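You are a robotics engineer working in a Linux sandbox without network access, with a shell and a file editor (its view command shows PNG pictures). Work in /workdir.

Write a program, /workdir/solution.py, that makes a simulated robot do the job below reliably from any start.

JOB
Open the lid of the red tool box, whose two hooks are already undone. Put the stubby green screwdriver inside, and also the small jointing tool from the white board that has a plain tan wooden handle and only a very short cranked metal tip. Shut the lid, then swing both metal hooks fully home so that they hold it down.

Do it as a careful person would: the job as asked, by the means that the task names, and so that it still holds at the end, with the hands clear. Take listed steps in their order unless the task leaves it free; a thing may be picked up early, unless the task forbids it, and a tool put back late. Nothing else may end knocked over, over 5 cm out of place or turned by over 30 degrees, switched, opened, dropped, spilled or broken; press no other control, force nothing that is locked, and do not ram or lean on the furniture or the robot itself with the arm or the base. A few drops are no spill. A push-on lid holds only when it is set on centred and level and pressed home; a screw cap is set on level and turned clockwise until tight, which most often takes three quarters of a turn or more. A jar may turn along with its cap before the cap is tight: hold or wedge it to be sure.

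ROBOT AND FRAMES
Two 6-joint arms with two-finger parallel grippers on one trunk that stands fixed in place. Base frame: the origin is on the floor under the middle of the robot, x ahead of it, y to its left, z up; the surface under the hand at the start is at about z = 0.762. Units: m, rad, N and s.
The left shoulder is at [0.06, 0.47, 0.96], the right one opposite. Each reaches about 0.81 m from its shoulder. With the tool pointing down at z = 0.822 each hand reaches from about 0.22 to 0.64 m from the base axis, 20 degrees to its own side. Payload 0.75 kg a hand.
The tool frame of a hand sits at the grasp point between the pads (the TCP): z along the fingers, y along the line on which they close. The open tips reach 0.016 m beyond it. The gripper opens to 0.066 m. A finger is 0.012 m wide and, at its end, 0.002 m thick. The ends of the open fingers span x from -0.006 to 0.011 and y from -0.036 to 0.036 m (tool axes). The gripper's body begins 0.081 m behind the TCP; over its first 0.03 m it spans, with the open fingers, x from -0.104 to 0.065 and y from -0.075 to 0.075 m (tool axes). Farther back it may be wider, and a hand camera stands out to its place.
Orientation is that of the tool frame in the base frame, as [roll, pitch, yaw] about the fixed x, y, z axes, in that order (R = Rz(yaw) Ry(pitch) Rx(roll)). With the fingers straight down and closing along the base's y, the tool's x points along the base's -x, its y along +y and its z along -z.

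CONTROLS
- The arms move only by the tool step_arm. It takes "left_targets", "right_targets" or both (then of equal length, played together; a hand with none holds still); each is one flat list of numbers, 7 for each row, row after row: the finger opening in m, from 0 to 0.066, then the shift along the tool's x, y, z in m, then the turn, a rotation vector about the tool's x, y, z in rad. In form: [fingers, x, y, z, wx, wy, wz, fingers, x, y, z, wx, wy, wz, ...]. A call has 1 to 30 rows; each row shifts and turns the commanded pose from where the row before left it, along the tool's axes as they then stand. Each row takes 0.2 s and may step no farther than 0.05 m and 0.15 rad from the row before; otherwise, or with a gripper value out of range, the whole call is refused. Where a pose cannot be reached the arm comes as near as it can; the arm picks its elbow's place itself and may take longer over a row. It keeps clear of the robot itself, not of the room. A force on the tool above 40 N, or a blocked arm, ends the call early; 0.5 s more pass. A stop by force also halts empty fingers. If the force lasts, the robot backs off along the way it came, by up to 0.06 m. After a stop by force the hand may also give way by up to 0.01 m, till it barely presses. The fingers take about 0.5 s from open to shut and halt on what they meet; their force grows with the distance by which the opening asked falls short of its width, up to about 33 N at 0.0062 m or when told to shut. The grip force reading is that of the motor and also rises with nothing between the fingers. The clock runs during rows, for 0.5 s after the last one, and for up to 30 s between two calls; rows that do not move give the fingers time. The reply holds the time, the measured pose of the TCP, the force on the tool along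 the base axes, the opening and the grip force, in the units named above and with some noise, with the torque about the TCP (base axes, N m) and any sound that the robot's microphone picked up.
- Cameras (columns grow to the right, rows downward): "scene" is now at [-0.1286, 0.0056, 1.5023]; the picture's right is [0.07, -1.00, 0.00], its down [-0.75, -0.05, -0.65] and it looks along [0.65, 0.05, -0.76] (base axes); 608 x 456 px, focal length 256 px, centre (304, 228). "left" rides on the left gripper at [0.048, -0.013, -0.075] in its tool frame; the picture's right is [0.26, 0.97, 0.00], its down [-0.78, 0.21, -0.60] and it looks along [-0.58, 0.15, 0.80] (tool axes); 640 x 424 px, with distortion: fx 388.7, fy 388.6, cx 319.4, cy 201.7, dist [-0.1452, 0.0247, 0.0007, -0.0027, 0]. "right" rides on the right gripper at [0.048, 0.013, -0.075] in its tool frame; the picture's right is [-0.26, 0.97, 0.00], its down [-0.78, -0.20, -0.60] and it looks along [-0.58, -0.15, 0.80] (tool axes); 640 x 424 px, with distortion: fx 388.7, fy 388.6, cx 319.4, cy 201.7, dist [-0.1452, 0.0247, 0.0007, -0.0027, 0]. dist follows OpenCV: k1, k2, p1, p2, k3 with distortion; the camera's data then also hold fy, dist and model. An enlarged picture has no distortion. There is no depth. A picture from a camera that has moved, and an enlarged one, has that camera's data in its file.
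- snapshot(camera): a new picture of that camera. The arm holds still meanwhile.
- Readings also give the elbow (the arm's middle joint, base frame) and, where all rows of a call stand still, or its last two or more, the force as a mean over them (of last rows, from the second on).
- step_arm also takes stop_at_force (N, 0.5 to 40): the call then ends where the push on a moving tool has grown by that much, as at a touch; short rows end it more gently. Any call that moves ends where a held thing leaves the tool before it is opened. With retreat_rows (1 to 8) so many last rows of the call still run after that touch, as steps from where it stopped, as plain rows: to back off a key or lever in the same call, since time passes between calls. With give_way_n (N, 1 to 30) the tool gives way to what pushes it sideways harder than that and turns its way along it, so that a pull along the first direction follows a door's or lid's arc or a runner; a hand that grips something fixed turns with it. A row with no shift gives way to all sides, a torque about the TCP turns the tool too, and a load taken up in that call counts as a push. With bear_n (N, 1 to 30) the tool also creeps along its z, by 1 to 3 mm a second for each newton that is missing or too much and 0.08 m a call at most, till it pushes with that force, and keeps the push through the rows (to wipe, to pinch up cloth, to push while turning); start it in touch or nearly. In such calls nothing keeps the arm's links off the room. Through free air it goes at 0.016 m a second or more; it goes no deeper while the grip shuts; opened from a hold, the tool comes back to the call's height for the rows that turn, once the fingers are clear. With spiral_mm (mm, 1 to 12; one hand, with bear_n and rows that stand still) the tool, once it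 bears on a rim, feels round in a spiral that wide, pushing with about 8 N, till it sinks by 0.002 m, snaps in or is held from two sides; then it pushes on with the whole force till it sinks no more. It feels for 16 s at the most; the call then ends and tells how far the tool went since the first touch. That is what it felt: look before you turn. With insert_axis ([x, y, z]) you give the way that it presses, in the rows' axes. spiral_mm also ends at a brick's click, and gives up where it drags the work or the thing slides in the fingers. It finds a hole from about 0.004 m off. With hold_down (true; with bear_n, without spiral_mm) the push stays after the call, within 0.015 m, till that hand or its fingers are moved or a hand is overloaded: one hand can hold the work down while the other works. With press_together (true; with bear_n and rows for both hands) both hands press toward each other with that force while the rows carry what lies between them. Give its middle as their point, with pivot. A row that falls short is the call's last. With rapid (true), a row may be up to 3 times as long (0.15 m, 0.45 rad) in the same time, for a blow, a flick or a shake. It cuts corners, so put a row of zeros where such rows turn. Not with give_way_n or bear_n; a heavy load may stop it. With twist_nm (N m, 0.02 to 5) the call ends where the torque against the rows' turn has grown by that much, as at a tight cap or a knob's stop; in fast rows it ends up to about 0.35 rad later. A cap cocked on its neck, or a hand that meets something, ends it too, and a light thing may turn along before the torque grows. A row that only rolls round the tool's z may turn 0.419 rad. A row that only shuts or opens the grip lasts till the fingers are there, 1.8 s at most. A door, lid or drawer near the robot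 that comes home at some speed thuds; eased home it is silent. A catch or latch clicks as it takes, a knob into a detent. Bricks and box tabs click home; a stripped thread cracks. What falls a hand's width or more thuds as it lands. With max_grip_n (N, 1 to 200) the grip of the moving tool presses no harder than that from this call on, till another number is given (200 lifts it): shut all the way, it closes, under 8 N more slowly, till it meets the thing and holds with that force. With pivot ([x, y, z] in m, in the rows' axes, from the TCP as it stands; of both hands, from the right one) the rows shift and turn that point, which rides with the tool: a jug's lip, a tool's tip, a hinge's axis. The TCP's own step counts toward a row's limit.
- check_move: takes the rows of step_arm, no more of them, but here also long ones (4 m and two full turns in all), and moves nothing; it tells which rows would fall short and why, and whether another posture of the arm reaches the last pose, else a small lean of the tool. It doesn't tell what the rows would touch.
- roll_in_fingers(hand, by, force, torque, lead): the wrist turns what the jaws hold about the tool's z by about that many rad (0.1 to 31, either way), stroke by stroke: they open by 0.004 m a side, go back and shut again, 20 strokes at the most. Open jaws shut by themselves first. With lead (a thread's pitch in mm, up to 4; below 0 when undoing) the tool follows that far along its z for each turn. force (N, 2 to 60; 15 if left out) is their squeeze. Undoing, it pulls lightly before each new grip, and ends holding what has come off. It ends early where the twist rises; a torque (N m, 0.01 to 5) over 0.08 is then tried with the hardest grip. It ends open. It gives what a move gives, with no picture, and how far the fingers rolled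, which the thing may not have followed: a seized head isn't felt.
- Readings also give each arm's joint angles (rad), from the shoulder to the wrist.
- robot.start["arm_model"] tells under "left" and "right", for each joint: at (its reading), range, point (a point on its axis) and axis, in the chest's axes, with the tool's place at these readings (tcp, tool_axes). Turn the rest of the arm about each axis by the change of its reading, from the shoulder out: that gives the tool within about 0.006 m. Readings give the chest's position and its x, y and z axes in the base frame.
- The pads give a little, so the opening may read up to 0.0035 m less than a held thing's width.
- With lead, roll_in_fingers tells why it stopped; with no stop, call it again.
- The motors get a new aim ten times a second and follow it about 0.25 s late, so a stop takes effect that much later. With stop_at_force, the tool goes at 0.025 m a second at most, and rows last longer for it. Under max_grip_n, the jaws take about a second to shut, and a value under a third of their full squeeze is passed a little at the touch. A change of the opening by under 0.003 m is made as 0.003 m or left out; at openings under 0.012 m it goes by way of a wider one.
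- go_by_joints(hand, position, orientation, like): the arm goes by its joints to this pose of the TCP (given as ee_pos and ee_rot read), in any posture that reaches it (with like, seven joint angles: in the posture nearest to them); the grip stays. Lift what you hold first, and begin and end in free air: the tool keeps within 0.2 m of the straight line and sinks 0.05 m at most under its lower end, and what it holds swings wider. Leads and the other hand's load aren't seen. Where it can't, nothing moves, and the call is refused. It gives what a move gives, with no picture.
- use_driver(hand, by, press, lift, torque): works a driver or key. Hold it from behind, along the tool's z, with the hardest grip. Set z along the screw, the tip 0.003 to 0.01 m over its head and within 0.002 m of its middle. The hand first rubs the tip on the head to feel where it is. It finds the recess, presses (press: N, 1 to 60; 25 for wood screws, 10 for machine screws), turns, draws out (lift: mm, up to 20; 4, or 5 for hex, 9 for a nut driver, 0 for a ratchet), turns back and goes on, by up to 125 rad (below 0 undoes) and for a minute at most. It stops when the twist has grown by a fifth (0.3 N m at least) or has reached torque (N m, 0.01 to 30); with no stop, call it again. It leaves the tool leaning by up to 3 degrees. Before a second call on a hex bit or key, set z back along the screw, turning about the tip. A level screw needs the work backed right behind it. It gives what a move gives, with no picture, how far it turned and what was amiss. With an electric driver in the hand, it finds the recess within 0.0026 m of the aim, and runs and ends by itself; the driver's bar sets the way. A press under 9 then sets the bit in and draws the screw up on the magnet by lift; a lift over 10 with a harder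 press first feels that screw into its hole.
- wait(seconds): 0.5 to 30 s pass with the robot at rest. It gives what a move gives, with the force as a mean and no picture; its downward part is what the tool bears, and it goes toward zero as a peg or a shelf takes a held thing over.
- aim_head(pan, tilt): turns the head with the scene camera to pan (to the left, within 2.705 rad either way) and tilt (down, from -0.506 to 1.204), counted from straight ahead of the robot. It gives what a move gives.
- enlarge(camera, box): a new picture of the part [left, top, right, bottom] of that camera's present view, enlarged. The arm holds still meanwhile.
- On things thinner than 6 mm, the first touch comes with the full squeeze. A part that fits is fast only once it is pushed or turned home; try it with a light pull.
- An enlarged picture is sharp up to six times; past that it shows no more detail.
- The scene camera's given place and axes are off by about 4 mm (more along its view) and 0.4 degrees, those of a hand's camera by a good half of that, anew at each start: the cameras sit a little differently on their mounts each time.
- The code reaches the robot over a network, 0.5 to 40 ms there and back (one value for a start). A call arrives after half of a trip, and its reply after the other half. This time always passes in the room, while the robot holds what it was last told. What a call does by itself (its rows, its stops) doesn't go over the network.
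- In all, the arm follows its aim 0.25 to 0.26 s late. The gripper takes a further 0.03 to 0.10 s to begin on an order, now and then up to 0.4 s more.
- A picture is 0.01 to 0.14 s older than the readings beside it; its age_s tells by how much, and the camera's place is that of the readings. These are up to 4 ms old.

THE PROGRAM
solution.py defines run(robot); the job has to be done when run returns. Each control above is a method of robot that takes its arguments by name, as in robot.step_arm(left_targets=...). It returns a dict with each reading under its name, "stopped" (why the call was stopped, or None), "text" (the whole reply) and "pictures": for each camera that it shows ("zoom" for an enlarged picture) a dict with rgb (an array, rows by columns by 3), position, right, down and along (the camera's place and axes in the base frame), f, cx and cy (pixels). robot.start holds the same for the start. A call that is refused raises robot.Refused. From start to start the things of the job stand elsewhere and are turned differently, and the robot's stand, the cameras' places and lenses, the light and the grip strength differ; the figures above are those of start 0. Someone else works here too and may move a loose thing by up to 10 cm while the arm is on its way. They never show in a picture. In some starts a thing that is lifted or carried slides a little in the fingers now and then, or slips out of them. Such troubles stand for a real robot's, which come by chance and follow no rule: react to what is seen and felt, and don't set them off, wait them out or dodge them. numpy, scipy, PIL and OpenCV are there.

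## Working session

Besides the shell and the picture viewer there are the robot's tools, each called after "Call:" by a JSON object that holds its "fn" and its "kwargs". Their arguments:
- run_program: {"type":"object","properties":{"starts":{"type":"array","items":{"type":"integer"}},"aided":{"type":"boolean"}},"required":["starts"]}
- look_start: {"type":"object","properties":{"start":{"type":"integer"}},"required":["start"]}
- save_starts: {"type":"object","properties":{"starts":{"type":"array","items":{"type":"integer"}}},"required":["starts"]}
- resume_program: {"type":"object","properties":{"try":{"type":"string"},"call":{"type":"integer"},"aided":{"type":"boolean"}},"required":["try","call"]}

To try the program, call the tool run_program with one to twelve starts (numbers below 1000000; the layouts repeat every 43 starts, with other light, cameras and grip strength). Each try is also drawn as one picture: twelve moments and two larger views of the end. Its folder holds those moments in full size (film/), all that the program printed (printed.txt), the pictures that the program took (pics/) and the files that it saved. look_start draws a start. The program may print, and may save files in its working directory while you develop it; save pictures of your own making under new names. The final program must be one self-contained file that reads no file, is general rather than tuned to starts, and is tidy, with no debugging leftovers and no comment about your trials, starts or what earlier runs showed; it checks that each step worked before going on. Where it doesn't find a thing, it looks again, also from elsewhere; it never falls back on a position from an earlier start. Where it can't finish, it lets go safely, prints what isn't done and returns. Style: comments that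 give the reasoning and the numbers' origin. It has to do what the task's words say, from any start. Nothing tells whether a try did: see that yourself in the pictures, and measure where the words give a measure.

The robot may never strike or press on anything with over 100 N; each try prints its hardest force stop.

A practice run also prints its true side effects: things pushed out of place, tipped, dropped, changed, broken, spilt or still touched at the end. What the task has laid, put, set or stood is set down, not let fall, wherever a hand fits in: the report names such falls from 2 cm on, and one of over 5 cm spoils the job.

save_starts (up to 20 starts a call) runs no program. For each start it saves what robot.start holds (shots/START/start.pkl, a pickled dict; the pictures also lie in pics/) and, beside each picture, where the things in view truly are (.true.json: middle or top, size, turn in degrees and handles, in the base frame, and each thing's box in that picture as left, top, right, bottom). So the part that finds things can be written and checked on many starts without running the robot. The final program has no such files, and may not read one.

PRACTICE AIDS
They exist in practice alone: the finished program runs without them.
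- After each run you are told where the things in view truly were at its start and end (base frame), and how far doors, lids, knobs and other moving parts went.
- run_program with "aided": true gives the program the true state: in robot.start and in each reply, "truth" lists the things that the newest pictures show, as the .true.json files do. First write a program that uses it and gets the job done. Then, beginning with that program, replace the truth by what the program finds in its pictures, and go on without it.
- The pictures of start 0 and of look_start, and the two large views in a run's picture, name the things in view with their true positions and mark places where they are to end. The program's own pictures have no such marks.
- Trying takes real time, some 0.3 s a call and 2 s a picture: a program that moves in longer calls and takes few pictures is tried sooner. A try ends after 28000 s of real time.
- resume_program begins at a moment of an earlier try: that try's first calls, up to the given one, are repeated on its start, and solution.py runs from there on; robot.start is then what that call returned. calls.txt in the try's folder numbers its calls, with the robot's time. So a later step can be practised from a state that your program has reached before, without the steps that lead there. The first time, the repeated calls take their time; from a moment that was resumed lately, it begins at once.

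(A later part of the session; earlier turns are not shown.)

```bash
cd /workdir; cat src/c_sight.py src/d_arm.py
```

```text
# ---------------------------------------------------------------- pictures
HEAD = 0                           # the scene camera, beside LEFT and RIGHT


class Picture:
    """A picture with its lens, its camera's given pose and the best estimate of the true one."""

    def __init__(self, data, camera, motors):
        self.rgb, self.camera, self.motors = data["rgb"], camera, motors
        self.given = shift(data["position"])
        axes = np.array([data["right"], data["down"], data["along"]]).T
        self.given[:3, :3] = Rotation.from_matrix(axes).as_matrix()
        self.pose = self.given
        self.focal = np.array([data["f"], data.get("fy", data["f"])])
        self.centre = np.array([data["cx"], data["cy"]]) - 0.5
        self.dist = np.array(data.get("dist", np.zeros(5)), float)
        # The square root evens out contrast between the lamps' glare and the shadows.
        self.tone = cv2.GaussianBlur(np.sqrt(self.rgb.astype(np.float32) + 4), (0, 0), 1.0)
        self.free = np.ones(self.rgb.shape[:2], np.float32)

    @property
    def eye(self):
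        return self.pose[:3, 3]

    def pixels(self, points, pose=None):
        pose = self.pose if pose is None else pose
        d = (points - pose[:3, 3]) @ pose[:3, :3]
        depth = np.maximum(d[..., 2], 1e-4)
        x, y = d[..., 0] / depth, d[..., 1] / depth
        k1, k2, p1, p2 = self.dist[:4]
        r = np.minimum(x * x + y * y, 2)           # the lens model holds only near the picture
        k = 1 + r * (k1 + r * k2)
        tangential = np.minimum(r, 1) < 1
        uv = np.stack([x * k + tangential * (2 * p1 * x * y + p2 * (r + 2 * x * x)),
                       y * k + tangential * (2 * p2 * x * y + p1 * (r + 2 * y * y))], -1)
        return np.clip(uv * self.focal + self.centre, -1e4, 1e4)

    def rays(self, uv):
        """Unit lines of sight through pixels (n, 2)."""
        flat = cv2.undistortPoints(((uv - self.centre) / self.focal)[:, None], np.eye(3), self.dist)
        return unit(np.c_[flat[:, 0], np.ones(len(uv))]) @ self.pose[:3, :3].T

    def mask(self, centres, radii):
        """Marks what these balls cover, with a margin that grows with their distance."""
        height, width = self.free.shape
        u, v = np.meshgrid(np.arange(1.5, width, 4), np.arange(1.5, height, 4))
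        far = np.linalg.norm(centres - self.eye, axis=1)
        radii = radii + 0.002 + 0.015 * far
        ahead = far > radii + 0.012                # the camera itself sits within some
        cosines = self.rays(np.c_[u.ravel(), v.ravel()]) @ unit(centres - self.eye)[ahead].T
        covered = (cosines > np.sqrt(1 - (radii / far)[ahead] ** 2)).any(1).reshape(u.shape)
        self.free = cv2.resize(np.float32(~covered), (width, height))

    def shows(self, points):
        return sample(self.free, self.pixels(points)) > 0.99

    def from_above(self, middle, radius, pixel):
        """What a camera in the same place would see of a level square if it looked straight down."""
        steps = np.arange(-radius, radius, pixel)
        x, y = np.meshgrid(middle[0] + steps, middle[1] - steps)
        uv = self.pixels(np.stack([x, y, 0 * x + middle[2]], -1))
        blur = 0.4 * pixel * self.focal[0] / np.linalg.norm(middle - self.eye)
        top = Picture(dict(rgb=sample(cv2.GaussianBlur(self.rgb, (0, 0), blur), uv),
                           position=self.eye, right=X, down=-Y, along=-Z,
                           f=(self.eye[2] - middle[2]) / pixel,
                           cx=(self.eye[0] - x[0, 0]) / pixel + 0.5,
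                           cy=(y[0, 0] - self.eye[1]) / pixel + 0.5), self.camera, self.motors)
        top.free = cv2.erode(sample(self.free, uv), np.ones((3, 3)))
        return top

    def normals(self, points, ways):
        """Pixels of points on edges, and the directions across those edges in the picture."""
        uv = self.pixels(points)
        along = unit(self.pixels(points + 1e-4 * ways) - uv + 1e-12)
        return uv, along[..., ::-1] * [1, -1]

    def edge_maps(self, slack):
        """Edge strength, 0 to 1, across each of 12 directions, within slack pixels."""
        gx, gy = (cv2.Sobel(self.tone, -1, *d) / 4 for d in ((1, 0), (0, 1)))
        maps = []
        for a in degrees(0, 165, 15):
            c, s = np.float32([np.cos(a), np.sin(a)])
            across = np.linalg.norm(gx * c + gy * s, axis=2)
            across = np.maximum(across - np.linalg.norm(gy * c - gx * s, axis=2), 0)
            strength = np.where(self.free > 0.99, across / (across + 1), 0.15)
            maps.append(cv2.dilate(strength, np.ones((2 * slack + 1,) * 2, np.uint8)))
        return np.array(maps)

    def edge_strength(self, maps, points, ways):
        uv, normal = self.normals(points, ways)
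        u, v = np.moveaxis(np.rint(uv).astype(int), -1, 0)
        inside = (u >= 0) & (v >= 0) & (u < maps.shape[2]) & (v < maps.shape[1])
        return np.where(inside, maps[direction_bins(normal), v * inside, u * inside], 0.15)

    def redness(self):
        """Red over green: the box's paint keeps this under the blue lamp as under the orange."""
        red, green = self.tone[..., 0] ** 2, self.tone[..., 1] ** 2
        return (red - green) / (red + green + 20)


def direction_bins(normals):
    return np.rint(np.arctan2(normals[..., 1], normals[..., 0]) * 12 / np.pi).astype(int) % 12


def sample(image, uv, outside=0):
    """The image's values at pixels (..., 2)."""
    flat = np.float32(uv).reshape(-1, 2)
    padded = np.resize(flat, (len(flat) // 1000 + 1, 1000, 2))
    values = cv2.remap(image, padded, None, cv2.INTER_LINEAR, borderValue=(outside,) * 4)
    return values.reshape(-1, *image.shape[2:])[:len(flat)].reshape(uv.shape[:-1] + image.shape[2:])


def hidden(eye, points, solids):
    """Whether a solid stands between the eye and each point."""
    result = np.zeros(len(points), bool)
    for into, half, _ in solids:
        start = into[:3, :3] @ eye + into[:3, 3]
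        way = place(into, points) - start + 1e-12
        near, far = np.sort([(-half - start) / way, (half - start) / way], 0)
        result |= (near.max(1) < np.minimum(far.min(1), 0.99)) & (far.min(1) > 0)
    return result


def cuboid_edges(T, low, high, eye, step, radius=0.0):
    """Points on the edges of a cuboid that face the eye, and those edges' directions."""
    eye = place(inv(T), [eye])[0]
    low, high = np.minimum(low, high), np.maximum(low, high)
    points, ways = [], []
    for a, sb, sc in itertools.product(range(3), (-1, 1), (-1, 1)):
        way, faces = np.eye(3)[a], np.eye(3)[[(a + 1) % 3, (a + 2) % 3]] * [[sb], [sc]]
        out = faces.sum(0)
        corner = np.where(out > 0, high, low) * np.abs(out)
        facing = faces @ (eye - corner) > 0
        if facing.any():
            # A rounded edge shows its middle between two faces, else where sight grazes it.
            bulge = unit(out if facing.all() else np.cross(way, eye - corner))
            bulge *= np.sign(bulge @ out)
            t = np.arange(low[a] + 2 * radius + step / 2, high[a] - 2 * radius, step)
            points.append(corner + radius * (bulge - out) + np.outer(t, way))
            ways.append(np.tile(way, (len(t), 1)))
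    return place(T, np.concatenate(points)), np.concatenate(ways) @ T[:3, :3].T


def box_parts(box, angle):
    """The box as one cuboid, or as two with its lid open."""
    w, l = HALF_W, HALF_L
    if angle == 0:
        return [(box, (-w, -l, 0), (w, l, LID_TOP))]
    return [(box, (-w, -l, 0), (w, l, RIM)),
            (box @ lid_pose(angle), (-w, -l, RIM), (w, l, LID_TOP))]


def box_edges(box, angle, eye, step, others=()):
    parts = box_parts(box, angle)
    edges = []
    for part in parts:
        points, ways = cuboid_edges(*part, eye, step, 0.004)
        seen = ~hidden(eye, points, [block(*p) for p in parts if p is not part] + list(others))
        edges.append(np.c_[points, ways][seen])
    return np.hsplit(np.concatenate(edges), 2)


def box_scores(picture, maps, angle, box, moves):
    """How well the picture fits the box when that is shifted by each of these moves (n, 3).

    Its edges should be edges in the picture, with red inside them.
    """
    red = np.clip(picture.redness(), 0, 0.35) * picture.free + 0.1 * (1 - picture.free)
    points, ways = box_edges(box, angle, picture.eye, 0.025)
    lattice = np.array(grid((0.12, 0.88), np.linspace(0.04, 0.96, 7), (0.12, 0.88))).T
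    inside = np.concatenate([place(T, low + lattice * np.subtract(high, low))
                             for T, low, high in box_parts(box, angle)])
    return (picture.edge_strength(maps, points + moves[:, None], ways).mean(1)
            + 1.5 * sample(red, picture.pixels(inside + moves[:, None])).mean(1))


def search_box(picture, angle):
    """The best match for the box anywhere within reach, as (score, x, y, yaw)."""

    def best(maps, x, y, yaw, moves):
        scores = box_scores(picture, maps, angle, on_bench(x, y, yaw), moves)
        return scores.max(), *((x, y) + moves[scores.argmax(), :2]), yaw

    scale = picture.focal[0] / 256
    coarse, fine = picture.edge_maps(round(2 * scale)), picture.edge_maps(round(0.7 * scale))
    far = np.array(grid(np.arange(-0.14, 0.26, 0.014), np.arange(-0.45, 0.45, 0.014), [0])).T
    near = np.array(grid(*[np.linspace(-0.02, 0.02, 11)] * 2, [0])).T
    found = sorted(best(coarse, 0.4, 0, yaw, far) for yaw in degrees(-90, 266 if angle else 86, 4))
    return max(best(fine, x, y, yaw + by, near)
               for _, x, y, yaw in found[-6:] for by in degrees(-3, 3, 1.5))


def lid_seen(picture, box):
    """Whether the picture fits the box better with its lid shut or wide open: that angle."""
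    maps = picture.edge_maps(4)
    near = np.array(grid(*[np.linspace(-0.02, 0.02, 9)] * 2, [0])).T
    scores = [box_scores(picture, maps, angle, box, near).max() for angle in (0, LID_OPEN)]
    note("lid", np.round(scores, 2))
    return LID_OPEN * np.argmax(scores)


def hook_scores(picture, box, end):
    """How well the picture's edges fit a hook at each whole degree from -10 to 90."""
    maps = picture.edge_maps(1)
    scores = []
    for angle in degrees(-10, 90, 1):
        T = box @ hook_pose(end, angle)
        edges = [cuboid_edges(T, low, high, picture.eye, 0.002)
                 for low, high in HOOK_PARTS * [1, end, 1]]
        points, ways = (np.concatenate(e) for e in zip(*edges))
        scores.append(picture.edge_strength(maps, points, ways).mean())
    return np.array(scores)


# ---------------------------------------------------------------- what is truly where
class Estimate:
    """A Kalman filter for the box's pose and for the errors of the cameras and the arms.

    The hands lie some degrees from where their motors say.  An offset on each joint accounts
    for that, and every picture of the box, whose shape is known, tells something about them.
    """
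    BOX = slice(0, 3)
    MOUNT = {HEAD: slice(3, 9), LEFT: slice(9, 15), RIGHT: slice(15, 21)}
    JOINTS = {LEFT: slice(21, 27), RIGHT: slice(27, 33)}

    def __init__(self):
        self.x = np.zeros(33)
        head = [0.004, 0.004, 0.006] + [0.007] * 3
        hand = [0.002] * 3 + [0.004] * 3
        offsets = [0.014, 0.008, 0.012, 0.035, 0.028, 0.028]       # the wrist's are the larger
        self.P = np.diag(np.r_[1, 1, 1, head, hand, hand, offsets, offsets] ** 2)
        self.random = np.random.default_rng(0)

    @property
    def box(self):
        return on_bench(*self.x[self.BOX])

    def offsets(self, side):
        return self.x[self.JOINTS[side]]

    def set_box(self, box, spread):
        self.x[self.BOX] = *box[:2, 3], yaw_of(box)
        self.P[self.BOX] = self.P[:, self.BOX] = 0
        self.loosen_box(spread)

    def loosen_box(self, spread):
        """The box may have slid by about so much, at its middle and at its ends."""
        self.P[self.BOX, self.BOX] += np.diag([spread, spread, spread / HALF_L]) ** 2

    def camera(self, picture, x=None):
        x, side = self.x if x is None else x, picture.camera
        pose = picture.given @ nudge(x[self.MOUNT[side]])
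        if side == HEAD:
            return pose
        true = tool_pose(side, picture.motors + x[self.JOINTS[side]])
        return true @ inv(tool_pose(side, picture.motors)) @ pose

    def learn(self, picture, angle, others):
        """Fits the box's edges in a picture and takes that in.  Tells whether they fitted."""
        if picture.camera != HEAD:         # the offsets drift a little with posture and load
            joints_ = self.JOINTS[picture.camera]
            self.P[joints_, joints_] += 0.002 ** 2 * np.eye(6)

        def seen_from(x):
            return inv(on_bench(*x[self.BOX])) @ self.camera(picture, x)

        back = inv(seen_from(self.x))
        H = np.array([twist(seen_from(self.x + d) @ back) for d in 1e-6 * np.eye(33)]).T / 1e-6
        S = H @ self.P @ H.T + np.diag([0.0005] * 3 + [0.001] * 3) ** 2
        fit = self.fit(picture, angle, others, S)
        if fit:
            gain = self.P @ H.T @ inv(S)
            self.x += gain @ fit[0]
            self.P -= gain @ (S - fit[1]) @ gain.T
        picture.pose = self.camera(picture)
        return bool(fit)

    def fit(self, picture, angle, others, S):
        """The camera's shift and turn in the box's frame, and their covariance, from prior S."""
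        box, given, root = self.box, self.camera(picture), np.linalg.cholesky(S)

        def posed(z):                      # z counts in standard deviations
            return box @ nudge(root @ z) @ inv(box) @ given

        z = np.zeros(6)
        for reach in (None, 10, 4, 3):
            picture.pose = posed(z)
            step = 4 * max(np.linalg.norm(picture.eye - box[:3, 3]) - 0.1, 0.15) / picture.focal[0]
            points, ways = box_edges(box, angle, picture.eye, step, others)
            shown = picture.shows(points)
            if shown.sum() < 30:
                return None
            points, ways = points[shown], ways[shown]
            uv, normal = picture.normals(points, ways)
            J = np.array([((picture.pixels(points, posed(z + d)) - uv) * normal).sum(1)
                          for d in 1e-3 * np.eye(6)]).T / 1e-3
            span = reach or int(np.clip(3 * np.linalg.norm(J, axis=1).max(), 8, 80))
            strength = edge_profiles(picture, uv, normal, span)
            if reach is None:
                z = self.search(strength, J, span)
                continue
            # The strongest edge near each point, to a fraction of a pixel.
            at = np.argmax(strength - 0.1 * np.linspace(-1, 1, 2 * span + 1) ** 2, 1)
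            rows, inner = np.arange(len(at)), np.clip(at, 1, 2 * span - 1)
            a, b, c = (strength[rows, inner + k] for k in (-1, 0, 1))
            good = (at == inner) & (b > 0.35)
            off = inner - span + np.clip(0.5 * (a - c) / (a - 2 * b + c - 1e-9), -1, 1)
            change = np.zeros(6)
            for scale in np.geomspace(span / 2, 1, 8):
                agree = good / (1 + ((off - J @ change) / scale) ** 2) ** 2
                # Neighbouring points err alike, so each counts as if it were 3 px uncertain.
                A = J.T @ (agree[:, None] * J) / 9 + np.eye(6)
                change = np.linalg.solve(A, J.T @ (agree * off) / 9 - z)
            z = z + change
        self.support = (agree > 0.3).mean(), len(agree), np.linalg.norm(z)
        if (agree > 0.3).mean() < 0.4 or np.linalg.norm(z) > 7:
            return None
        return root @ z, root @ inv(A) @ root.T

    def search(self, strength, J, span):
        """Random search, narrowing in rounds, for the pose that puts most points on edges."""
        poses = self.random.normal(size=(8000, 6)) * 1.2
        for width, spread in ((9, 0.3), (7, 0.2), (5, 0.1), (3, 0.05), (3, 0.03), (1, 0)):
            table = np.pad(maximum_filter1d(strength, width, axis=1), ((0, 0), (1, 1)),
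                           constant_values=0.25)
            at = np.clip(np.rint(poses @ J.T).astype(int) + span + 1, 0, 2 * span + 2)
            score = table[np.arange(len(J)), at].sum(1) - (poses ** 2).sum(1)
            best = poses[np.argsort(-score)[:40]]
            poses = np.r_[best, np.repeat(best, 60, 0) + self.random.normal(size=(2400, 6)) * spread]
        return best[0]


def edge_profiles(picture, uv, normal, span):
    """Edge strength, 0 to 1, at each pixel within span across the given edge points."""
    line = uv[:, None] + normal[:, None] * np.arange(-span - 1, span + 2)[:, None]
    along = normal[:, None, ::-1] * [2, -2]
    tone = sum(sample(picture.tone, line + k * along) for k in (-1, 0, 1)) / 3
    contrast = np.linalg.norm(tone[:, 2:] - tone[:, :-2], axis=2)
    free = sample(picture.free, line) > 0.99
    return np.where(free[:, 2:] & free[:, :-2], contrast / (contrast + 1), 0.25)


# ---------------------------------------------------------------- moving the arms
FAST, SLOW = 0.028, 0.008          # metres a row: through free air, and near or at things


class Halted(Trouble):
    """The robot ended a move early."""


class Arm:
    """One arm, moved in true joint angles.

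    A soft joint with friction comes to rest short of its command, and lower.  So the command
    leads the wanted angle by that much, on whichever side the joint last moved to.
    """

    def __init__(self, side, estimate, start):
        self.side, self.name, self.estimate = side, NAME[side], estimate
        self.opening, self.load = OPEN, None
        self.pulling = np.zeros(6)         # -1 to 1: where in its play each joint's command lies
        self.read(start)
        self.planned = self.motors         # what the present command should give in free air
        self.mount = inv(self.pose) @ Picture(start["pictures"][self.name], side, None).given

    def read(self, reply):
        T = shift(reply[self.name + "_ee_pos"])
        T[:3, :3] = Rotation.from_euler("xyz", reply[self.name + "_ee_rot"]).as_matrix()
        self.motors = joints(self.side, T)[0]
        self.width = reply[self.name + "_grip_width"]

    @property
    def q(self):
        return self.motors + self.estimate.offsets(self.side)

    @property
    def pose(self):
        return tool_pose(self.side, self.q)

    @property
    def aim(self):
        return tool_pose(self.side, self.planned + self.estimate.offsets(self.side))

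    def command(self):
        """The commanded pose.  Play and sag were measured on free moves in many postures."""
        heading = turn(2, -self.side * self.planned[0]) @ shift(-shoulder(self.side))
        lever = np.dot([1 / 2, 1 / 3, 1 / 6], [(heading @ T)[0, 3]      # of the arm's weight
                                                for T in links(self.side, self.planned)])
        play = np.array([0.0033, 0.010 + 0.026 * abs(lever), 0.0075, 0.0032, 0.0044, 0.0033])
        sag = np.array([0, 0.068 * lever, 0.0055, 0, 0, 0])
        return tool_pose(self.side, self.planned + play * self.pulling - sag)

    def rows(self, way):
        """Rows for step_arm that lead through these motor angles."""
        rows = []
        for motors in way:
            before = self.command()
            turned = np.clip((motors - self.planned) / 0.001, -0.7, 0.7)
            self.pulling, self.planned = np.clip(self.pulling + turned, -1, 1), motors
            rows += [self.opening, *twist(inv(before) @ self.command())]
        return [float(value) for value in rows]

    def along(self, poses):
        """True joint angles along straight lines from where the hand is meant to be."""
        poses = [self.aim, *np.reshape(poses, (-1, 4, 4))]
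        line = [between(a, b, t) for a, b in zip(poses, poses[1:]) for t in np.linspace(0, 1, 6)]
        return joints(self.side, np.array(line))[0]


class Arms(dict):
    """Both arms by side, and the moves that they make alone or together."""

    def __init__(self, robot, estimate):
        super().__init__({side: Arm(side, estimate, robot.start) for side in NAME})
        self.robot = robot

    def call(self, rows, **options):
        try:
            reply = self.robot.step_arm(**{NAME[side] + "_targets": rows[side] for side in rows},
                                        **options)
        except self.robot.Refused as refusal:
            raise Trouble(f"a move was refused: {refusal}") from refusal
        for arm in self.values():
            arm.read(reply)
        if reply["stopped"]:
            for side in rows:
                self[side].planned, self[side].pulling = self[side].motors, np.zeros(6)
            raise Halted(str(reply["stopped"]))

    def play(self, ways, pace, pressing=False, ease=0, **options):
        """Moves arms along their true joint angles, in step, at about this pace.

        Afterward a hand's lag is taken to last, so that the next move makes up for it, unless
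        the hand is pressing on something.  The last bit, as long as ease, goes at a quarter pace.
        """
        ways = {side: np.r_[[self[side].planned], way - self[side].estimate.offsets(side)]
                for side, way in ways.items()}
        effort = 0
        for side, way in ways.items():
            poses = tool_pose(side, way)
            steps = np.array([apart(a, b) for a, b in zip(poses, poses[1:])])
            effort = np.maximum(effort, np.c_[steps, np.abs(np.diff(way, axis=0))].dot(
                np.diag([1] + [0.25] * 7)).max(1))
        done = np.r_[0, np.cumsum(effort + 1e-9)]
        done += 3 * np.maximum(done - max(done[-1] - ease, 0), 0)
        marks = np.linspace(0, done[-1], max(4, 2 + int(done[-1] / pace)))[1:]
        for part in np.array_split(marks, 1 + len(marks) // 30):
            self.call({side: self[side].rows(interp1d(done, way, axis=0)(part))
                       for side, way in ways.items()}, **options)
        for side in () if pressing else ways:
            self[side].planned = self[side].motors

    def move(self, side, poses, pace=SLOW, pressing=False, ease=0):
        self.play({side: self[side].along(poses)}, pace, pressing, ease)

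    def follow(self, side, path, pace=SLOW, ease=0):
        """Goes along a path from where the hand has got to on it."""
        nearest = np.linalg.norm(path[:, :3, 3] - self[side].pose[:3, 3], axis=1).argmin()
        self.move(side, path[min(nearest + 1, len(path) - 1):], pace, ease=ease)

    def settle(self, side, pose, within=0.002):
        """Goes to a pose nearby, and corrects what is left.  Returns the distance left."""
        for _ in range(3):
            self.move(side, pose)
            left = apart(self[side].pose, pose)[0]
            if left < within or left > 0.012:      # that far off, something is in the way
                break
        return left

    def lower(self, side, poses, pace=SLOW):
        """Goes down along poses.  A hand that comes to rest on something sooner eases off there."""
        arm, pose = self[side], poses[-1]
        self.move(side, poses, pace, pressing=True, ease=0.008)
        short = arm.pose[2, 3] - pose[2, 3]
        note("lower", ((arm.pose[:3, 3] - pose[:3, 3]) * 1000).round(1))
        if short > 0.003:
            self.move(side, slide(2, short) @ pose)
        elif apart(arm.pose, pose)[0] > 0.002:
            arm.planned = arm.motors
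            self.move(side, pose)

    def back_off(self, side):
        self.move(side, self[side].aim @ slide(2, -0.06), 2 * SLOW)

    def grip(self, side, opening, force=200):
        self[side].opening = opening
        self.call({side: [opening, 0, 0, 0, 0, 0, 0]}, max_grip_n=force)
        return self[side].width

    def open(self, side, opening):
        if self[side].opening != opening:
            self.grip(side, opening)
```

```bash
cd /workdir; sed -n 1,340p src/f_job.py
```

```text
# ---------------------------------------------------------------- the job
SLIDE, LID = "slide", "lid"        # a piece of work is named by these, a tool or a hook's end
Held = namedtuple("Held", "tool side grasp way_back opening")
# A tool in full sight scores over SURE; other tools, edges and shadows seldom reach LIKELY.
LIKELY, SURE = 0.46, 0.55


class Unseen(Trouble):
    """No camera can be brought to a place."""


def holds(tool, width):
    """Whether the fingers stand as they do on a tool's handle, which tapers."""
    return -0.009 < width - 2 * tool.radius < 0.006


def nearest_first(places, point):
    return sorted(places, key=lambda entry: np.linalg.norm(entry[0][:2] - point[:2]))


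class Job:
    def __init__(self, robot):
        self.robot = robot
        self.estimate = Estimate()
        self.arms = Arms(robot, self.estimate)
        self.overview = Picture(robot.start["pictures"]["scene"], HEAD, None)
        self.home = None                   # where the box belongs
        self.last_seen = None              # where it stood, unless the hands have slid it since
        self.tin = None
        self.calibrated = False
        self.lid = 0
        self.places = {}                   # of the tools outside the box, as last seen
        self.lost = {}                     # where those were last whose place isn't known
        self.misses = dict.fromkeys(TOOLS, 0)
        self.stowed = {}                   # of those laid in it, in its frame
        self.held = None
        self.pushes = dict.fromkeys(ENDS, 0)
        self.hooked = set()
        self.setbacks = 0                  # tries that have failed since the last step that worked
        self.slides = 0
        self.way_out = []                  # the moves that take the hands safely off their work

    @property
    def box(self):
        return self.estimate.box

    # ------------------------------------------------------------ what is in the way
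    def room(self, weight=1, but=None):
        """The solids beside the box.  The weight is for when a hand is to come close to them."""
        tin = [] if self.tin is None else tin_solids(self.tin, weight)
        tools = [tool_solids(tool, pose) for tool, pose in self.places.items() if tool is not but]
        return sum(tools, BODY + tin + [slab(TABLE, weight)])

    def room_for(self, tool, box):
        """What a hand that stows a tool has to mind."""
        inside = [tool_solids(other, box @ pose) for other, pose in self.stowed.items()]
        return sum(inside, self.room(3, tool))

    def obstacles(self, side):
        """All that a travelling arm keeps off.  The clutter on the board is under 70 mm high."""
        box = [] if self.home is None else box_solids(self.box, self.lid)
        return self.room() + [slab(TABLE + 0.07)] + box + arm_solids(-side, self.arms[-side].q)

    # ------------------------------------------------------------ getting about
    def travel(self, side, pose):
        arm = self.arms[side]
        way = plan_travel(side, arm.q, joints(side, pose)[0], arm.opening, self.obstacles(side),
                          arm.load)
        if way is None:
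            raise Trouble(f"the {arm.name} arm finds no free way")
        self.arms.play({side: way}, FAST)

    def park(self, *sides):
        """Takes hands up and aside, out of the scene camera's sight of the bench."""
        for side in sides or NAME:
            rest = shift([0.28, -0.55 * side, 1.16]) @ DOWN
            if apart(self.arms[side].pose, rest)[0] > 0.05:
                self.travel(side, rest)

    def approach(self, side, path, opening):
        """Goes to the first pose of a path at the box and looks.  Returns the path, corrected."""
        before = self.box
        self.arms.open(side, opening)
        self.travel(side, path[0])
        self.check_box(self.look(side))
        if apart(before, self.box)[0] > 0.015:
            raise Trouble("the box has been moved")
        return self.box @ inv(before) @ path

    def letting_go(self, side, opening, path):
        return [partial(self.arms.open, side, opening),
                partial(self.arms.follow, side, path, 2 * SLOW)]

    def leave(self, way_out=None):
        """Takes the hands off their work.  If that is interrupted, a further call goes on."""
        self.way_out = way_out or self.way_out
        while self.way_out:
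            self.way_out[0]()
            del self.way_out[0]

    # ------------------------------------------------------------ looking
    def develop(self, data, camera):
        picture = Picture(data, camera, self.arms[camera].motors if camera else None)
        picture.pose = self.estimate.camera(picture)
        balls = [arm_balls(side, arm.q, arm.width, arm.load) for side, arm in self.arms.items()]
        picture.mask(*(np.concatenate(part) for part in zip(*balls)))
        return picture

    def look(self, side):
        return self.develop(self.robot.snapshot(camera=NAME[side])["pictures"][NAME[side]], side)

    def zoom(self, point, radius):
        """The scene camera's enlarged picture of what lies within this radius of a point."""
        size = np.array(self.overview.rgb.shape[1::-1])
        half = radius * self.overview.focal[0] / np.linalg.norm(point - self.overview.eye)
        half = np.minimum(half * size / size[1], size / 2)
        middle = np.clip(self.overview.pixels(np.asarray(point)), half, size - half)
        frame = [int(round(value)) for value in np.r_[middle - half, middle + half]]
        return self.develop(self.robot.enlarge(camera="scene", box=frame)["pictures"]["zoom"], HEAD)

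    def view(self, side, target, distance, wish=-Z, near=None):
        """Takes a hand's camera to see a point, and looks."""
        arm = self.arms[side]
        plan = plan_view(target, distance, wish, side, arm.mount, arm.q if near is None else near,
                         self.obstacles(side))
        if not plan:
            raise Unseen(f"the {arm.name} camera can't be brought to look")
        self.arms.open(side, OPEN)
        self.travel(side, plan.path[0])
        return self.look(side)

    def side_for(self, point):
        """The arm on a point's side; the other one makes way."""
        side = LEFT if point[1] > 0 else RIGHT
        self.park(-side)
        return side

    def learn(self, picture):
        tin = [] if self.tin is None else tin_solids(self.tin)
        return self.estimate.learn(picture, self.lid, BODY[:1] + tin)

    def check_box(self, picture):
        """Refines the box's pose from a hand's picture, or else from the scene camera's."""
        if not self.learn(picture) and not self.learn(self.zoom(self.box[:3, 3] + 0.1 * Z, 0.27)):
            raise Trouble("the box is not where it was")

    def survey(self):
        """Finds out where the box and the tin stand, and whether the box is open."""
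        self.park()
        self.find_box()
        self.find_tin()
        if self.home is None:
            self.find_front()
            self.home = self.box
        elif self.last_seen is not None and apart(self.last_seen, self.box)[0] > 0.025:
            self.home = self.box @ inv(self.last_seen) @ self.home     # someone else has moved it
        self.last_seen = self.box

    def find_box(self):
        if self.home is not None:
            picture = self.zoom(self.box[:3, 3] + 0.1 * Z, 0.29)
            self.lid = lid_seen(picture, self.box)
            self.estimate.loosen_box(0.004)
            if self.learn(picture):
                return
        picture = self.zoom([0.42, 0, TABLE + 0.1], 0.4)
        _, x, y, yaw, self.lid = max((*search_box(picture, angle), angle)
                                     for angle in ((0,) if self.home is None else (0, LID_OPEN)))
        before = self.box
        if self.home is not None and not self.lid and np.cos(yaw - yaw_of(before)) < 0:
            yaw += np.pi
        self.estimate.set_box(on_bench(x, y, yaw), 0.01)
        if not self.learn(picture):
            self.estimate.set_box(before, 0.01)
            raise Trouble("the tool box is not to be seen")

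    def find_front(self):
        """Turns the box's frame so that its x points to the side with the hooks."""
        self.estimate.x[2] += np.pi * (self.box[0, 0] > 0)
        picture = self.zoom(place(self.box, [[HALF_W, 0, 0.1]])[0], 0.17)
        self.learn(picture)
        scores = [hook_scores(picture, self.box, end) for end in ENDS]
        note("front", [(float(s.max().round(2)), float(np.median(s).round(2)), int(s.argmax() - 10)) for s in scores])
        self.estimate.x[2] -= np.pi * (np.mean([s.max() - np.median(s) for s in scores]) < 0.12)

    def find_tin(self):
        """Finds the tin, the one tall thing beside the box."""
        picture = self.zoom([0.42, 0.1, TABLE + 0.1], 0.4)
        score, tin = search_tin(picture, search_tin(picture)[1])
        if self.tin is None or score > 0.7:        # else the open lid hides it
            self.tin = tin
        note("tin", score, tin)

    def calibrate(self):
        """Shows the box to each hand's camera from two postures, to learn that arm's offsets."""
        for side in NAME:
            middle = self.box[:3, 3] + 0.1 * Z
            inward = unit((middle - shoulder(side)) * [1, 1, 0])
            for wish in (0.7 * inward - Z, 0.5 * np.cross(inward, Z) * side - 0.2 * inward - Z):
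                self.check_box(self.view(side, middle - 0.04 * inward, 0.33, wish))
            self.park(side)
        self.calibrated = True

    # ------------------------------------------------------------ the lid
    def take_handle(self, side, path):
        path = self.approach(side, path, BAR_OPENING)
        self.way_out[:0] = self.letting_go(side, BAR_OPENING, path[1::-1])
        self.arms.move(side, between(path[0], path[1], 0.6))
        self.arms.settle(side, path[1])
        if not 0.005 < self.arms.grip(side, 0, 20) < 0.017:
            raise Trouble("the fingers missed the lid's handle")
        return path

    def lowering(self, side, path):
        """The moves that ease the lid home by its handle and let go; path begins where it is held."""
        return [partial(self.arms.follow, side, path[:-1], ease=0.025),
                *self.letting_go(side, BAR_OPENING, path[-2:])]

    def raising(self, side, swing):
        """The moves that carry the lid to wide open on the forked fingers and draw them off."""
        return [partial(self.arms.follow, side, swing[2:-1], ease=0.015),
                partial(self.arms.follow, side, swing[-2:], 2 * SLOW)]

    def lid_plans(self):
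        """Plans for the handle and the fork, with their paths in the box's frame."""
        ease, *plans = plan_lid(self.box, self.room())
        if ease < -0.5:
            raise Trouble("the lid is out of reach")
        return [plan and plan._replace(path=inv(self.box) @ plan.path) for plan in plans]

    def open_lid(self):
        handle, fork = self.lid_plans()
        path = self.take_handle(handle.side, self.box @ handle.path)
        self.way_out = self.lowering(handle.side, path[-2::-1])
        if not fork:       # 10 mm short of its stop, lest the box tip; the opening fingers lower it
            path[-2] = between(path[-2], path[-3], 0.01 / apart(path[-2], path[-3])[0])
        self.arms.move(handle.side, path[2:-1], ease=0 if fork else 0.01)
        self.estimate.loosen_box(0.002)
        way_out = self.letting_go(handle.side, BAR_OPENING, path[-2:])
        if fork:
            self.lid = RELAY
            self.arms.settle(handle.side, path[-2], 0.003)
            swing = self.approach(fork.side, self.box @ fork.path, OPEN)
            self.way_out[:0] = self.letting_go(fork.side, OPEN, swing[2::-1])
            self.arms.move(fork.side, between(swing[0], swing[1], 0.4))
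            self.arms.move(fork.side, swing[1:3])
            way_out += [partial(self.park, handle.side), *self.raising(fork.side, swing)]
        self.leave(way_out)
        self.lid = LID_OPEN

    def shut_lid(self):
        handle, fork = self.lid_plans()
        way_out = []
        if fork:
            swing = self.approach(fork.side, self.box @ fork.path[::-1], OPEN)[::-1]
            self.way_out = self.raising(fork.side, swing)
            self.arms.move(fork.side, between(swing[-1], swing[-2], 0.4))
            self.arms.move(fork.side, swing[-2:1:-1])
            self.arms.settle(fork.side, swing[2], 0.003)
            self.lid = RELAY
            self.estimate.loosen_box(0.002)
            way_out = [partial(self.arms.follow, fork.side, swing[2::-1]),
                       partial(self.park, fork.side)]
        path = self.take_handle(handle.side, self.box @ handle.path[::-1])
        self.leave(way_out + self.lowering(handle.side, path[1:]))
        self.lid = 0

    # ------------------------------------------------------------ the tools
    def sweep(self, tool):
        """Pictures of all places where a tool may lie, each with a middle and a radius to search.

        The scene camera comes first.  Then the hands look, beginning where the tool was last, or
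        else where the box hides the board from the scene camera.
        """
        low = (TABLE + BOARD_TOP) / 2 + tool.radius
        on_tin = np.r_[self.tin, TIN_TOP + tool.radius]
        sight = self.box[:3, 3] + LID_TOP * Z - self.overview.eye
        hint = self.lost.get(tool, self.overview.eye + sight * (low - self.overview.eye[2]) / sight[2])
        tiles = [(np.array([0.52, y, low]), 0.28) for y in (-0.4, 0, 0.4)]
        spots = [(point, 0.17) for point in
                 np.array(grid((0.31, 0.49, 0.67), np.linspace(-0.6, 0.6, 7), [low])).T]
        inside = place(self.box, [(0, y, WALL + tool.radius) for y in (-0.1, 0.1)])
        spots += [(point, 0.12) for point in inside if self.lid]
        self.park()
        for middle, radius in [(on_tin, TIN_R)] * (tool is SCREWDRIVER) + nearest_first(tiles, hint):
            yield self.zoom(middle, radius + 0.04), middle, radius
        for middle, radius in nearest_first(spots + [(on_tin, TIN_R)], hint):
            with suppress(Unseen):
                yield self.view(self.side_for(middle), middle, 0.36), middle, radius

    def matches(self, tool, picture, middle, radius, yaws):
        """The best few matches as (score, state), weighed by their place.

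        The shade in the box costs about 0.07, and a lost tool is seldom far from where it was.
        """
        return best_first(
            (score + 0.07 * self.in_box(state)
             - 0.15 * np.linalg.norm(state[:2] - self.lost.get(tool, state)[:2]), state)
            for score, state in ToolSearch(picture, tool, middle, radius).matches(yaws, tool.overs, 3))

    def find(self, tool):
        """A tool's pose, or None.  A likely match is checked at once, doubtful ones at the end."""
        doubtful = []
        for picture, middle, radius in self.sweep(tool):
            for score, state in self.matches(tool, picture, middle, radius, degrees(0, 355, 5)):
                note("  match", picture.camera, round(float(score), 2), state)
                if score > LIKELY:
                    score, pose = self.confirm(tool, picture.eye, state)
                    if score > SURE:
                        return pose
                doubtful.append((score, picture.eye, state))
        checked = best_first(self.confirm(tool, *match[1:]) for match in best_first(doubtful)[:4])
        return checked[0][1] if checked and checked[0][0] > LIKELY else None

    def confirm(self, tool, eye, state):
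        """Looks at a match from another side.  Returns its score and its pose.

        The two lines of sight cross at the tool, which tells what it lies on.
        """
        first = unit(state[:3] - eye)
        aside = unit(first * [1, 1, 0] + 1e-6)
        try:
            picture = self.view(self.side_for(state), middle_of(tool, lying(tool, state)), 0.28,
                                -Z - 0.5 * aside)
        except Unseen:
            return 0, None
        score, state = self.matches(tool, picture, state[:3], 0.04, state[3] + degrees(-20, 20, 5))[0]
        second = unit(state[:3] - picture.eye)
        reach = np.linalg.lstsq(np.c_[second, -first], eye - picture.eye, rcond=None)[0][0]
        # The crossing errs by a few millimetres, mostly upward, and tells little where the lines
        # are nearly parallel.
        height = picture.eye[2] + reach * second[2] if first @ second < 0.96 else state[2]
        state[:3] += second * (self.rest_height(tool, state, height) - state[2]) / second[2]
        note("  confirm", round(float(score), 2), state, round(height, 4), np.degrees(np.arccos(first @ second)).round())
        return score, lying(tool, state)

    def rest_height(self, tool, point, height):
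        """The height of a tool's axis: on the level that fits a measured height, if one does."""
```

```bash
cd /workdir; sed -n 340,650p src/f_job.py; cat dev/z_log.py
```

```text
        """The height of a tool's axis: on the level that fits a measured height, if one does."""
        ground = TABLE + WALL * self.in_box(point)
        levels = np.array([ground, BOARD_TOP, TIN_TOP]) + tool.radius
        level = levels[levels < height + 0.006].max(initial=levels[0])
        return level if height - level < 0.012 else height - 0.004

    def in_box(self, point):
        x, y, z = place(inv(self.box), [point[:3]])[0]
        return abs(x) < HALF_W and abs(y) < HALF_L and z < RIM / 2

    def spot(self, tool, picture, least, radius=0.013):
        """Corrects a tool's place from a hand's picture, where it should score at least so much."""
        self.learn(picture)
        pose = self.places[tool]
        search = ToolSearch(picture, tool, pose[:3, 3], radius)
        score, state = search.matches(yaw_of(pose) + degrees(-10, 10, 5), [pose[2, 2] < 0])[0]
        note("  spot", round(float(score), 2), state, ((state[:3] - pose[:3, 3]) @ pose[:3, :3] * 1000).round(1))
        if score < least:
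            self.lose(tool, pose)
            raise Trouble(f"the {tool.name} is not where it was")
        self.places[tool] = lying(tool, state)

    def lose(self, tool, pose):
        self.places.pop(tool, None)
        self.lost[tool] = pose[:3, 3]

    def stow_plan(self, tool, box, enough=0.012):
        """After a miss the fingers try another site, as something may lie beside the first."""
        site = (0, 0.5, -0.5)[self.misses[tool] % 3]
        return plan_stow(tool, self.places[tool], box, self.room_for(tool, box), site, enough)

    def pick(self, tool, plan):
        side, arm, pose = plan.side, self.arms[plan.side], self.places[tool]
        path, near = inv(pose) @ plan.path, joints(side, plan.path[0])[0]
        self.spot(tool, self.view(side, middle_of(tool, pose), 0.26, near=near), 0.42)
        # The nearer pictures show only a part of the tool, but from much the posture of the
        # grip, so that the arm's own error cancels.
        self.travel(side, self.places[tool] @ path[0])
        self.spot(tool, self.look(side), 0.37)
        self.way_out = [partial(self.arms.follow, side, self.places[tool] @ path[1::-1], 2 * SLOW)]
        self.arms.settle(side, self.places[tool] @ path[1], 0.004)
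        self.spot(tool, self.look(side), 0.33, 0.005)
        pose = self.places[tool]
        path = pose @ path
        self.lose(tool, pose)
        self.misses[tool] += 1
        self.way_out = self.letting_go(side, plan.opening, path[2::-1])
        self.arms.open(side, plan.opening)
        self.arms.settle(side, between(path[1], path[2], 0.25))
        self.arms.lower(side, path[2:3])
        width = self.arms.grip(side, 0)
        note("grip", tool.name, width)
        if not holds(tool, width):
            raise Trouble(f"the fingers missed the {tool.name}")
        self.misses[tool] -= 1
        grasp = grasp_of(pose, arm.pose)
        arm.load = tool_balls(tool, inv(grasp))
        self.held = Held(tool, side, grasp, np.array([path[3], path[1], arm.pose]), plan.opening)
        self.leave([partial(self.arms.follow, side, path[2:], 2 * SLOW)])

    def check_grip(self):
        """Tells whether a tool is still between the fingers, and forgets it if it isn't."""
        if self.held:
            arm = self.arms[self.held.side]
            if not holds(self.held.tool, self.arms.grip(arm.side, 0)):
                self.lose(self.held.tool, arm.pose)
                self.held = arm.load = None
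        return bool(self.held)

    def lay(self, way, opening):
        """Lowers the held tool along a way, from the first pose of it, and lets go."""
        tool, side, grasp = self.held[:3]
        arm = self.arms[side]
        self.way_out = [partial(self.arms.follow, side, way[::-1], 2 * SLOW)]
        self.arms.settle(side, way[0], 0.005)
        self.arms.lower(side, way[1:], 1.5 * SLOW)
        if not self.check_grip():
            raise Trouble(f"the {tool.name} has slipped out of the fingers")
        laid = arm.pose @ inv(grasp)
        self.held = arm.load = None
        self.lost[tool] = laid[:3, 3]
        self.leave(self.letting_go(side, opening, way[::-1]))
        return laid

    def put(self):
        """Lays the held tool in the box, and looks that it is there."""
        tool, side, grasp, way_back, opening = self.held
        if self.in_box(way_back[-1, :3, 3]):       # it had fallen in: it is only set down afresh
            laid = self.put_back()
        else:
            plan = self.lid and plan_put(tool, grasp, self.box, self.room_for(tool, self.box), side)
            if not plan:
                self.put_back()
                raise Trouble(f"the {tool.name} can't be laid in the box as it was held")
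            laid = self.lay(self.approach(side, plan.path[::-1], 0), plan.opening)
        self.stowed[tool] = inv(self.box) @ laid
        picture = self.view(side, middle_of(tool, laid), 0.3)
        self.learn(picture)
        floor = np.r_[laid[:2, 3], TABLE + WALL + tool.radius]
        score, state = self.matches(tool, picture, floor, 0.08, degrees(0, 355, 5))[0]
        note("  inside", round(float(score), 2), state)
        pose = lying(tool, state) if score > LIKELY else self.find(tool)
        if pose is None:
            print(f"The {tool.name} was laid on the box's floor, but is not to be seen there.")
        elif self.in_box(pose[:3, 3]):
            self.stowed[tool] = inv(self.box) @ pose
        else:
            del self.stowed[tool]
            self.places[tool] = pose
            raise Trouble(f"the {tool.name} has not stayed in the box")

    def put_back(self):
        self.travel(self.held.side, self.held.way_back[0])
        return self.lay(self.held.way_back, self.held.opening)

    def stow(self, tool):
        fallen_in = self.in_box(self.places[tool][:3, 3])
        _, plan = self.stow_plan(tool, self.box)
        if fallen_in and (not plan or self.misses[tool] > 2):      # no hand fits in there
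            self.stowed[tool] = inv(self.box) @ self.places.pop(tool)
        elif plan:
            self.pick(tool, plan)
            self.put()
        else:
            self.lose(tool, self.places[tool])
            raise Trouble(f"no hand can both take the {tool.name} and lay it in the box")

    # ------------------------------------------------------------ the hooks
    def hook_angle(self, end):
        """Measures a hook's angle, with the scene camera if that faces it, else with a hand's."""
        target = place(self.box, [[HALF_W + 0.01, end * (HOOK_Y + 0.015), HOOK_Z + 0.03]])[0]
        if self.box[0, 0] < 0:
            self.park()
            picture = self.zoom(target, 0.12)
        else:
            side = LEFT if end * self.box[1, 1] > 0 else RIGHT
            self.park(-side)
            picture = self.view(side, target, 0.2, -self.box[:3, 0] - Z)
        self.learn(picture)
        scores = hook_scores(picture, self.box, end)
        note("hook", end, scores.max().round(2), np.median(scores).round(2), scores.argmax() - 10)
        return np.radians(scores.argmax() - 10)

    def shut_hook(self, end):
        plan = plan_hook(self.box, self.room(0.6), end, seed=self.setbacks)
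        if plan.merit < -0.01:
            raise Trouble("a hook is out of reach")
        side = plan.side
        path = self.approach(side, plan.path, OPEN)
        inward = -end * self.box[:3, 1]
        back = shift(-0.012 * inward) @ path[-1]
        self.way_out = [partial(self.arms.follow, side, path[::-1])]
        self.arms.move(side, between(path[0], path[1], 0.4))
        self.arms.settle(side, path[1], 0.003)
        self.arms.move(side, path[2:-1])
        self.pushes[end] += 1
        beyond = 0.005 + 0.003 * self.pushes[end]
        self.arms.move(side, [path[-1], shift(beyond * inward) @ path[-1]], pressing=True)
        note("hook pressed", (self.arms[side].pose[:3, 3] - path[-1, :3, 3]) @ self.box[:3, :3] * 1000)
        self.leave([partial(self.arms.move, side, [back, back @ slide(2, -0.06)], 2 * SLOW)])
        self.estimate.loosen_box(0.003)
        if self.hook_angle(end) > np.radians(6):
            raise Trouble("a hook is not fully home")
        self.hooked.add(end)

    # ------------------------------------------------------------ sliding the box
    def ease(self, box, work):
        """The merit of the best way to do a piece of work with the box standing here."""
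        if work == SLIDE:
            return min(map(merit, plan_slide(self.box, box, self.room()))) + 0.004
        if work == LID:
            return plan_lid(box, self.room())[0]
        if work in ENDS:                   # a finger that grazes the box still pushes the hook
            return plan_hook(box, self.room(0.6), work).merit + 0.005
        return 1 if self.in_box(self.places[work][:3, 3]) else self.stow_plan(work, box, 0.009)[0]

    def stands(self):
        """Other places for the box as (cost, pose), the cheapest first.

        It stays well within 5 cm and 30 degrees of where it belongs, no nearer the board and
        little nearer the bench's edge.  A slide costs 6 mm of merit, each further one more,
        and 3 mm for each 0.1 m of the way.
        """
        x, y, yaw = grid(*[np.linspace(-0.04, 0.04, 5)] * 2, degrees(-24, 24, 6))
        boxes = shift(np.c_[x, y, 0 * x]) @ self.home @ turn(2, yaw)
        was, then = place(self.home, OUTLINE), place(boxes, OUTLINE)
        ways = np.linalg.norm(then - place(self.box, OUTLINE), axis=2).mean(1)
        free = ((np.hypot(x, y) < 0.042) & (ways > 0.015)
                & (then[..., 0].max(1) < was[:, 0].max() + 0.005)
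                & (then[..., 0].min(1) > was[:, 0].min() - 0.025))
        costs = 0.006 + 0.003 * self.slides + 0.03 * ways
        return [(costs[i], boxes[i]) for i in np.argsort(costs) if free[i]]

    def make_room(self, works):
        """Slides the open box if the work that is left goes badly where it stands.  Tells if it did.

        A place is worth the least merit of that work, up to 9 mm.  If no place will do for all
        of it, one is sought for the next piece alone.
        """
        def worth(box, wanted, to_beat):
            least = 0.009
            for work in list(wanted):
                least = min(least, self.ease(box, work))
                if least <= to_beat:       # at the next place this is likely to fail again
                    wanted.sort(key=lambda other: other != work)
                    break
            return least

        for wanted in (list(works), [works[0]]):
            best = max(worth(self.box, wanted, -0.012) - 0.002 * self.setbacks, -0.012)
            wanted, goal = [SLIDE, *wanted], None
            for cost, stand in self.stands():
                if 0.009 - cost > best:
                    value = worth(stand, wanted, best + cost) - cost
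                    best, goal = (value, stand) if value > best else (best, goal)
            if best > -0.012:
                break
        note("room", len(works), round(best * 1000), goal is not None and (twist(inv(self.box) @ goal)[[0, 1, 5]] * [1000, 1000, 57.3]).round())
        if goal is not None:
            self.slide_box(goal)
        return goal is not None

    def slide_box(self, goal):
        first, paths = self.box, {}
        self.slides += 1
        for _, side, opening, path in plan_slide(first, goal, self.room()):
            path = paths[side] = self.approach(side, self.box @ inv(first) @ path, opening)
            self.way_out = [partial(self.arms.open, side, opening), *self.way_out,
                            partial(self.arms.back_off, side)]
            self.arms.move(side, between(path[0], path[1], 0.5))
            self.arms.settle(side, path[1])
            self.arms.grip(side, 0, 20)
            note("pinch", side, self.arms[side].width, (place(inv(self.box) @ self.arms[side].pose, [TIP])[0] * 1000).round())
        self.last_seen = None
        try:
            self.arms.play({side: self.arms[side].along(path[2:-1]) for side, path in paths.items()},
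                           SLOW / 2)
        finally:                           # the box has come about as far as the hands have
            come, whole = np.sum([[apart(path[1], end)[0] for end in (self.arms[side].pose, path[-2])]
                                  for side, path in paths.items()], 0)
            self.estimate.set_box(between(first, goal, come / whole), 0.006)
            note("slid", come, whole, self.robot.last['left_force'], self.robot.last['right_force'])
        self.leave()

    # ------------------------------------------------------------ the order of things
    def do(self, work):
        if work in TOOLS:
            self.stow(work)
        elif work in ENDS:
            self.shut_hook(work)
        elif self.lid:
            self.shut_lid()
        else:
            self.open_lid()

    def advance(self):
        """Looks how things stand and does the next step.  Tells whether all is done."""
        self.check_grip()
        self.leave()
        if self.held:
            self.put()
        self.survey()
        missing = tuple(tool for tool in TOOLS if tool not in self.stowed)
        undone = tuple(end for end in ENDS if end not in self.hooked)
        works = ((*missing, LID) if self.lid else (LID, *missing) * bool(missing)) + undone
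        unplaced = [tool for tool in missing if tool not in self.places]
        if not self.calibrated:
            self.calibrate()
        elif unplaced:
            pose = self.find(unplaced[0])
            if pose is None:
                raise Trouble(f"the {unplaced[0].name} is not to be seen")
            self.places[unplaced[0]] = pose
        elif works:
            if not (self.lid and self.make_room(works)):
                self.setbacks += 1
                self.do(works[0])
            self.setbacks = 0
        else:
            return True
        return False

    def give_up(self):
        """Sets down what is held, takes the hands away and says what is left to do."""
        for step in (self.leave, lambda: self.check_grip() and self.put_back(), self.leave, self.park):
            with suppress(Trouble):
                step()
        left = [f"put the {tool.name} in the box" for tool in TOOLS if tool not in self.stowed]
        left += ["shut the lid"] * bool(left or self.lid)
        left += ["swing the hooks home"] * (len(self.hooked) < len(ENDS))
        print("Not done:", ", ".join(left or ["look the work over"]))


def run(robot):
    job = Job(robot)
    troubles = []
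    for _ in range(70):                    # the job takes about a dozen steps if nothing goes amiss
        try:
            if job.advance():
                print("Both tools are in the box; the lid is shut and both hooks are home.")
                return
            troubles.append(None)
        except Trouble as trouble:
            print(f"Trying again, as {trouble}.")
            troubles.append(str(trouble))
            if troubles[-8:].count(troubles[-1]) > 3:
                break
    job.give_up()


# ======== development only: logging ========
import pickle, time, traceback
LOG = []; WHAT = ['']; TRUTH = {}; CALLS = [0]
np.set_printoptions(precision=3, suppress=True, linewidth=160)
def _note(*a):
    with open('notes.txt', 'a') as f: f.write('[%d] ' % CALLS[0] + ' '.join(str(x) for x in a) + '\n')
_print = print; note = _note
def print(*a): _note(*a); _print(*a)
class Spy:
    def __init__(s, r): s.r = r; s.start = r.start; s.Refused = r.Refused; s.eat(r.start)
    def eat(s, rep):
        for t in rep.get('truth') or []:
            old = TRUTH.get(t['name']); TRUTH[t['name']] = t; t['call'] = CALLS[0]
            if old and 'centre' in t and t['name'] not in ('tool box lid',) and 'hook' not in t['name'] and np.linalg.norm(np.subtract(old['centre'], t['centre'])) > 0.006: _note('  truth', t['name'], old['centre'], '->', t['centre'], t.get('yaw'))
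    def __getattr__(s, n):
        def f(**k):
            CALLS[0] += 1; rep = getattr(s.r, n)(**k); s.eat(rep)
            if rep.get('stopped'): _note('STOPPED', rep['stopped'])
            for l in rep['text'].split('\n'):
                if any(w in l for w in ('sound', 'heard', 'hear', 'short')): _note('TEXT', l[:200])
            if n == 'step_arm':
                s.last = rep
                F = max(np.linalg.norm(rep[h + '_force']) for h in ('left', 'right'))
                if F > 30: _note('force', round(F))
            return rep
        return f
def _wrap(cls, name, fmt=None):
    old = getattr(cls, name)
    def f(self, *a, **k):
        t = time.process_time()
        if not fmt: WHAT[0] = name + ''.join(' ' + x.name for x in a if hasattr(x, 'name')); _note('>', name, *[getattr(x, 'name', x) for x in a if not isinstance(x, (np.ndarray, Plan))])
        r = old(self, *a, **k)
        if fmt: fmt(self, r, *a, **k)
        return r
    setattr(cls, name, f)
def _dev(self, p, data, camera):
    LOG.append(dict(call=CALLS[0], data={k: v for k, v in data.items() if k != 'rgb'}, jpg=cv2.imencode('.png', data['rgb'])[1], camera=camera, motors=p.motors, pose=p.pose, x=self.estimate.x.copy(), P=self.estimate.P.copy(), free=np.packbits(p.free > 0.99), lid=self.lid, truth=dict(TRUTH), places={t.name: p for t, p in self.places.items()}, tin=self.tin, held=self.held and (self.held.tool.name, self.held.side, self.held.grasp), hands={s: (a.pose, a.width) for s, a in self.arms.items()}, box=self.box, what=WHAT[0]))
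    p.entry = LOG[-1]
def _learn(self, ok, p):
    e = ''
    if 'tool box' in TRUTH: e = ((self.box[:2, 3] - TRUTH['tool box']['centre'][:2]) * 1000).round(1), 'lid', TRUTH['tool box lid']['now']
    p.entry['pose'] = p.pose; p.entry['box'] = self.box
    _note('  learn', p.camera, ok, np.round(getattr(self.estimate, 'support', 0), 2), 'box', self.estimate.x[:2].round(4), np.degrees(self.estimate.x[2]).round(1), e); self.estimate.support = 0
_wrap(Job, 'develop', _dev); _wrap(Job, 'learn', _learn)
_wrap(Arms, 'settle', lambda s, r, side, *a, **k: _note('  settle', side, round(r * 1000, 1)))
for n in ('survey', 'open_lid', 'shut_lid', 'pick', 'put', 'find', 'shut_hook', 'slide_box', 'calibrate', 'stow', 'take_handle', 'hook_angle'): _wrap(Job, n)
_run = run
def run(robot):
    try: _run(Spy(robot))
    except Exception: _print(traceback.format_exc()[-700:]); _note(traceback.format_exc())
    finally: pickle.dump(LOG, open('log.pkl', 'wb')); _note('cpu', round(time.process_time()))
```

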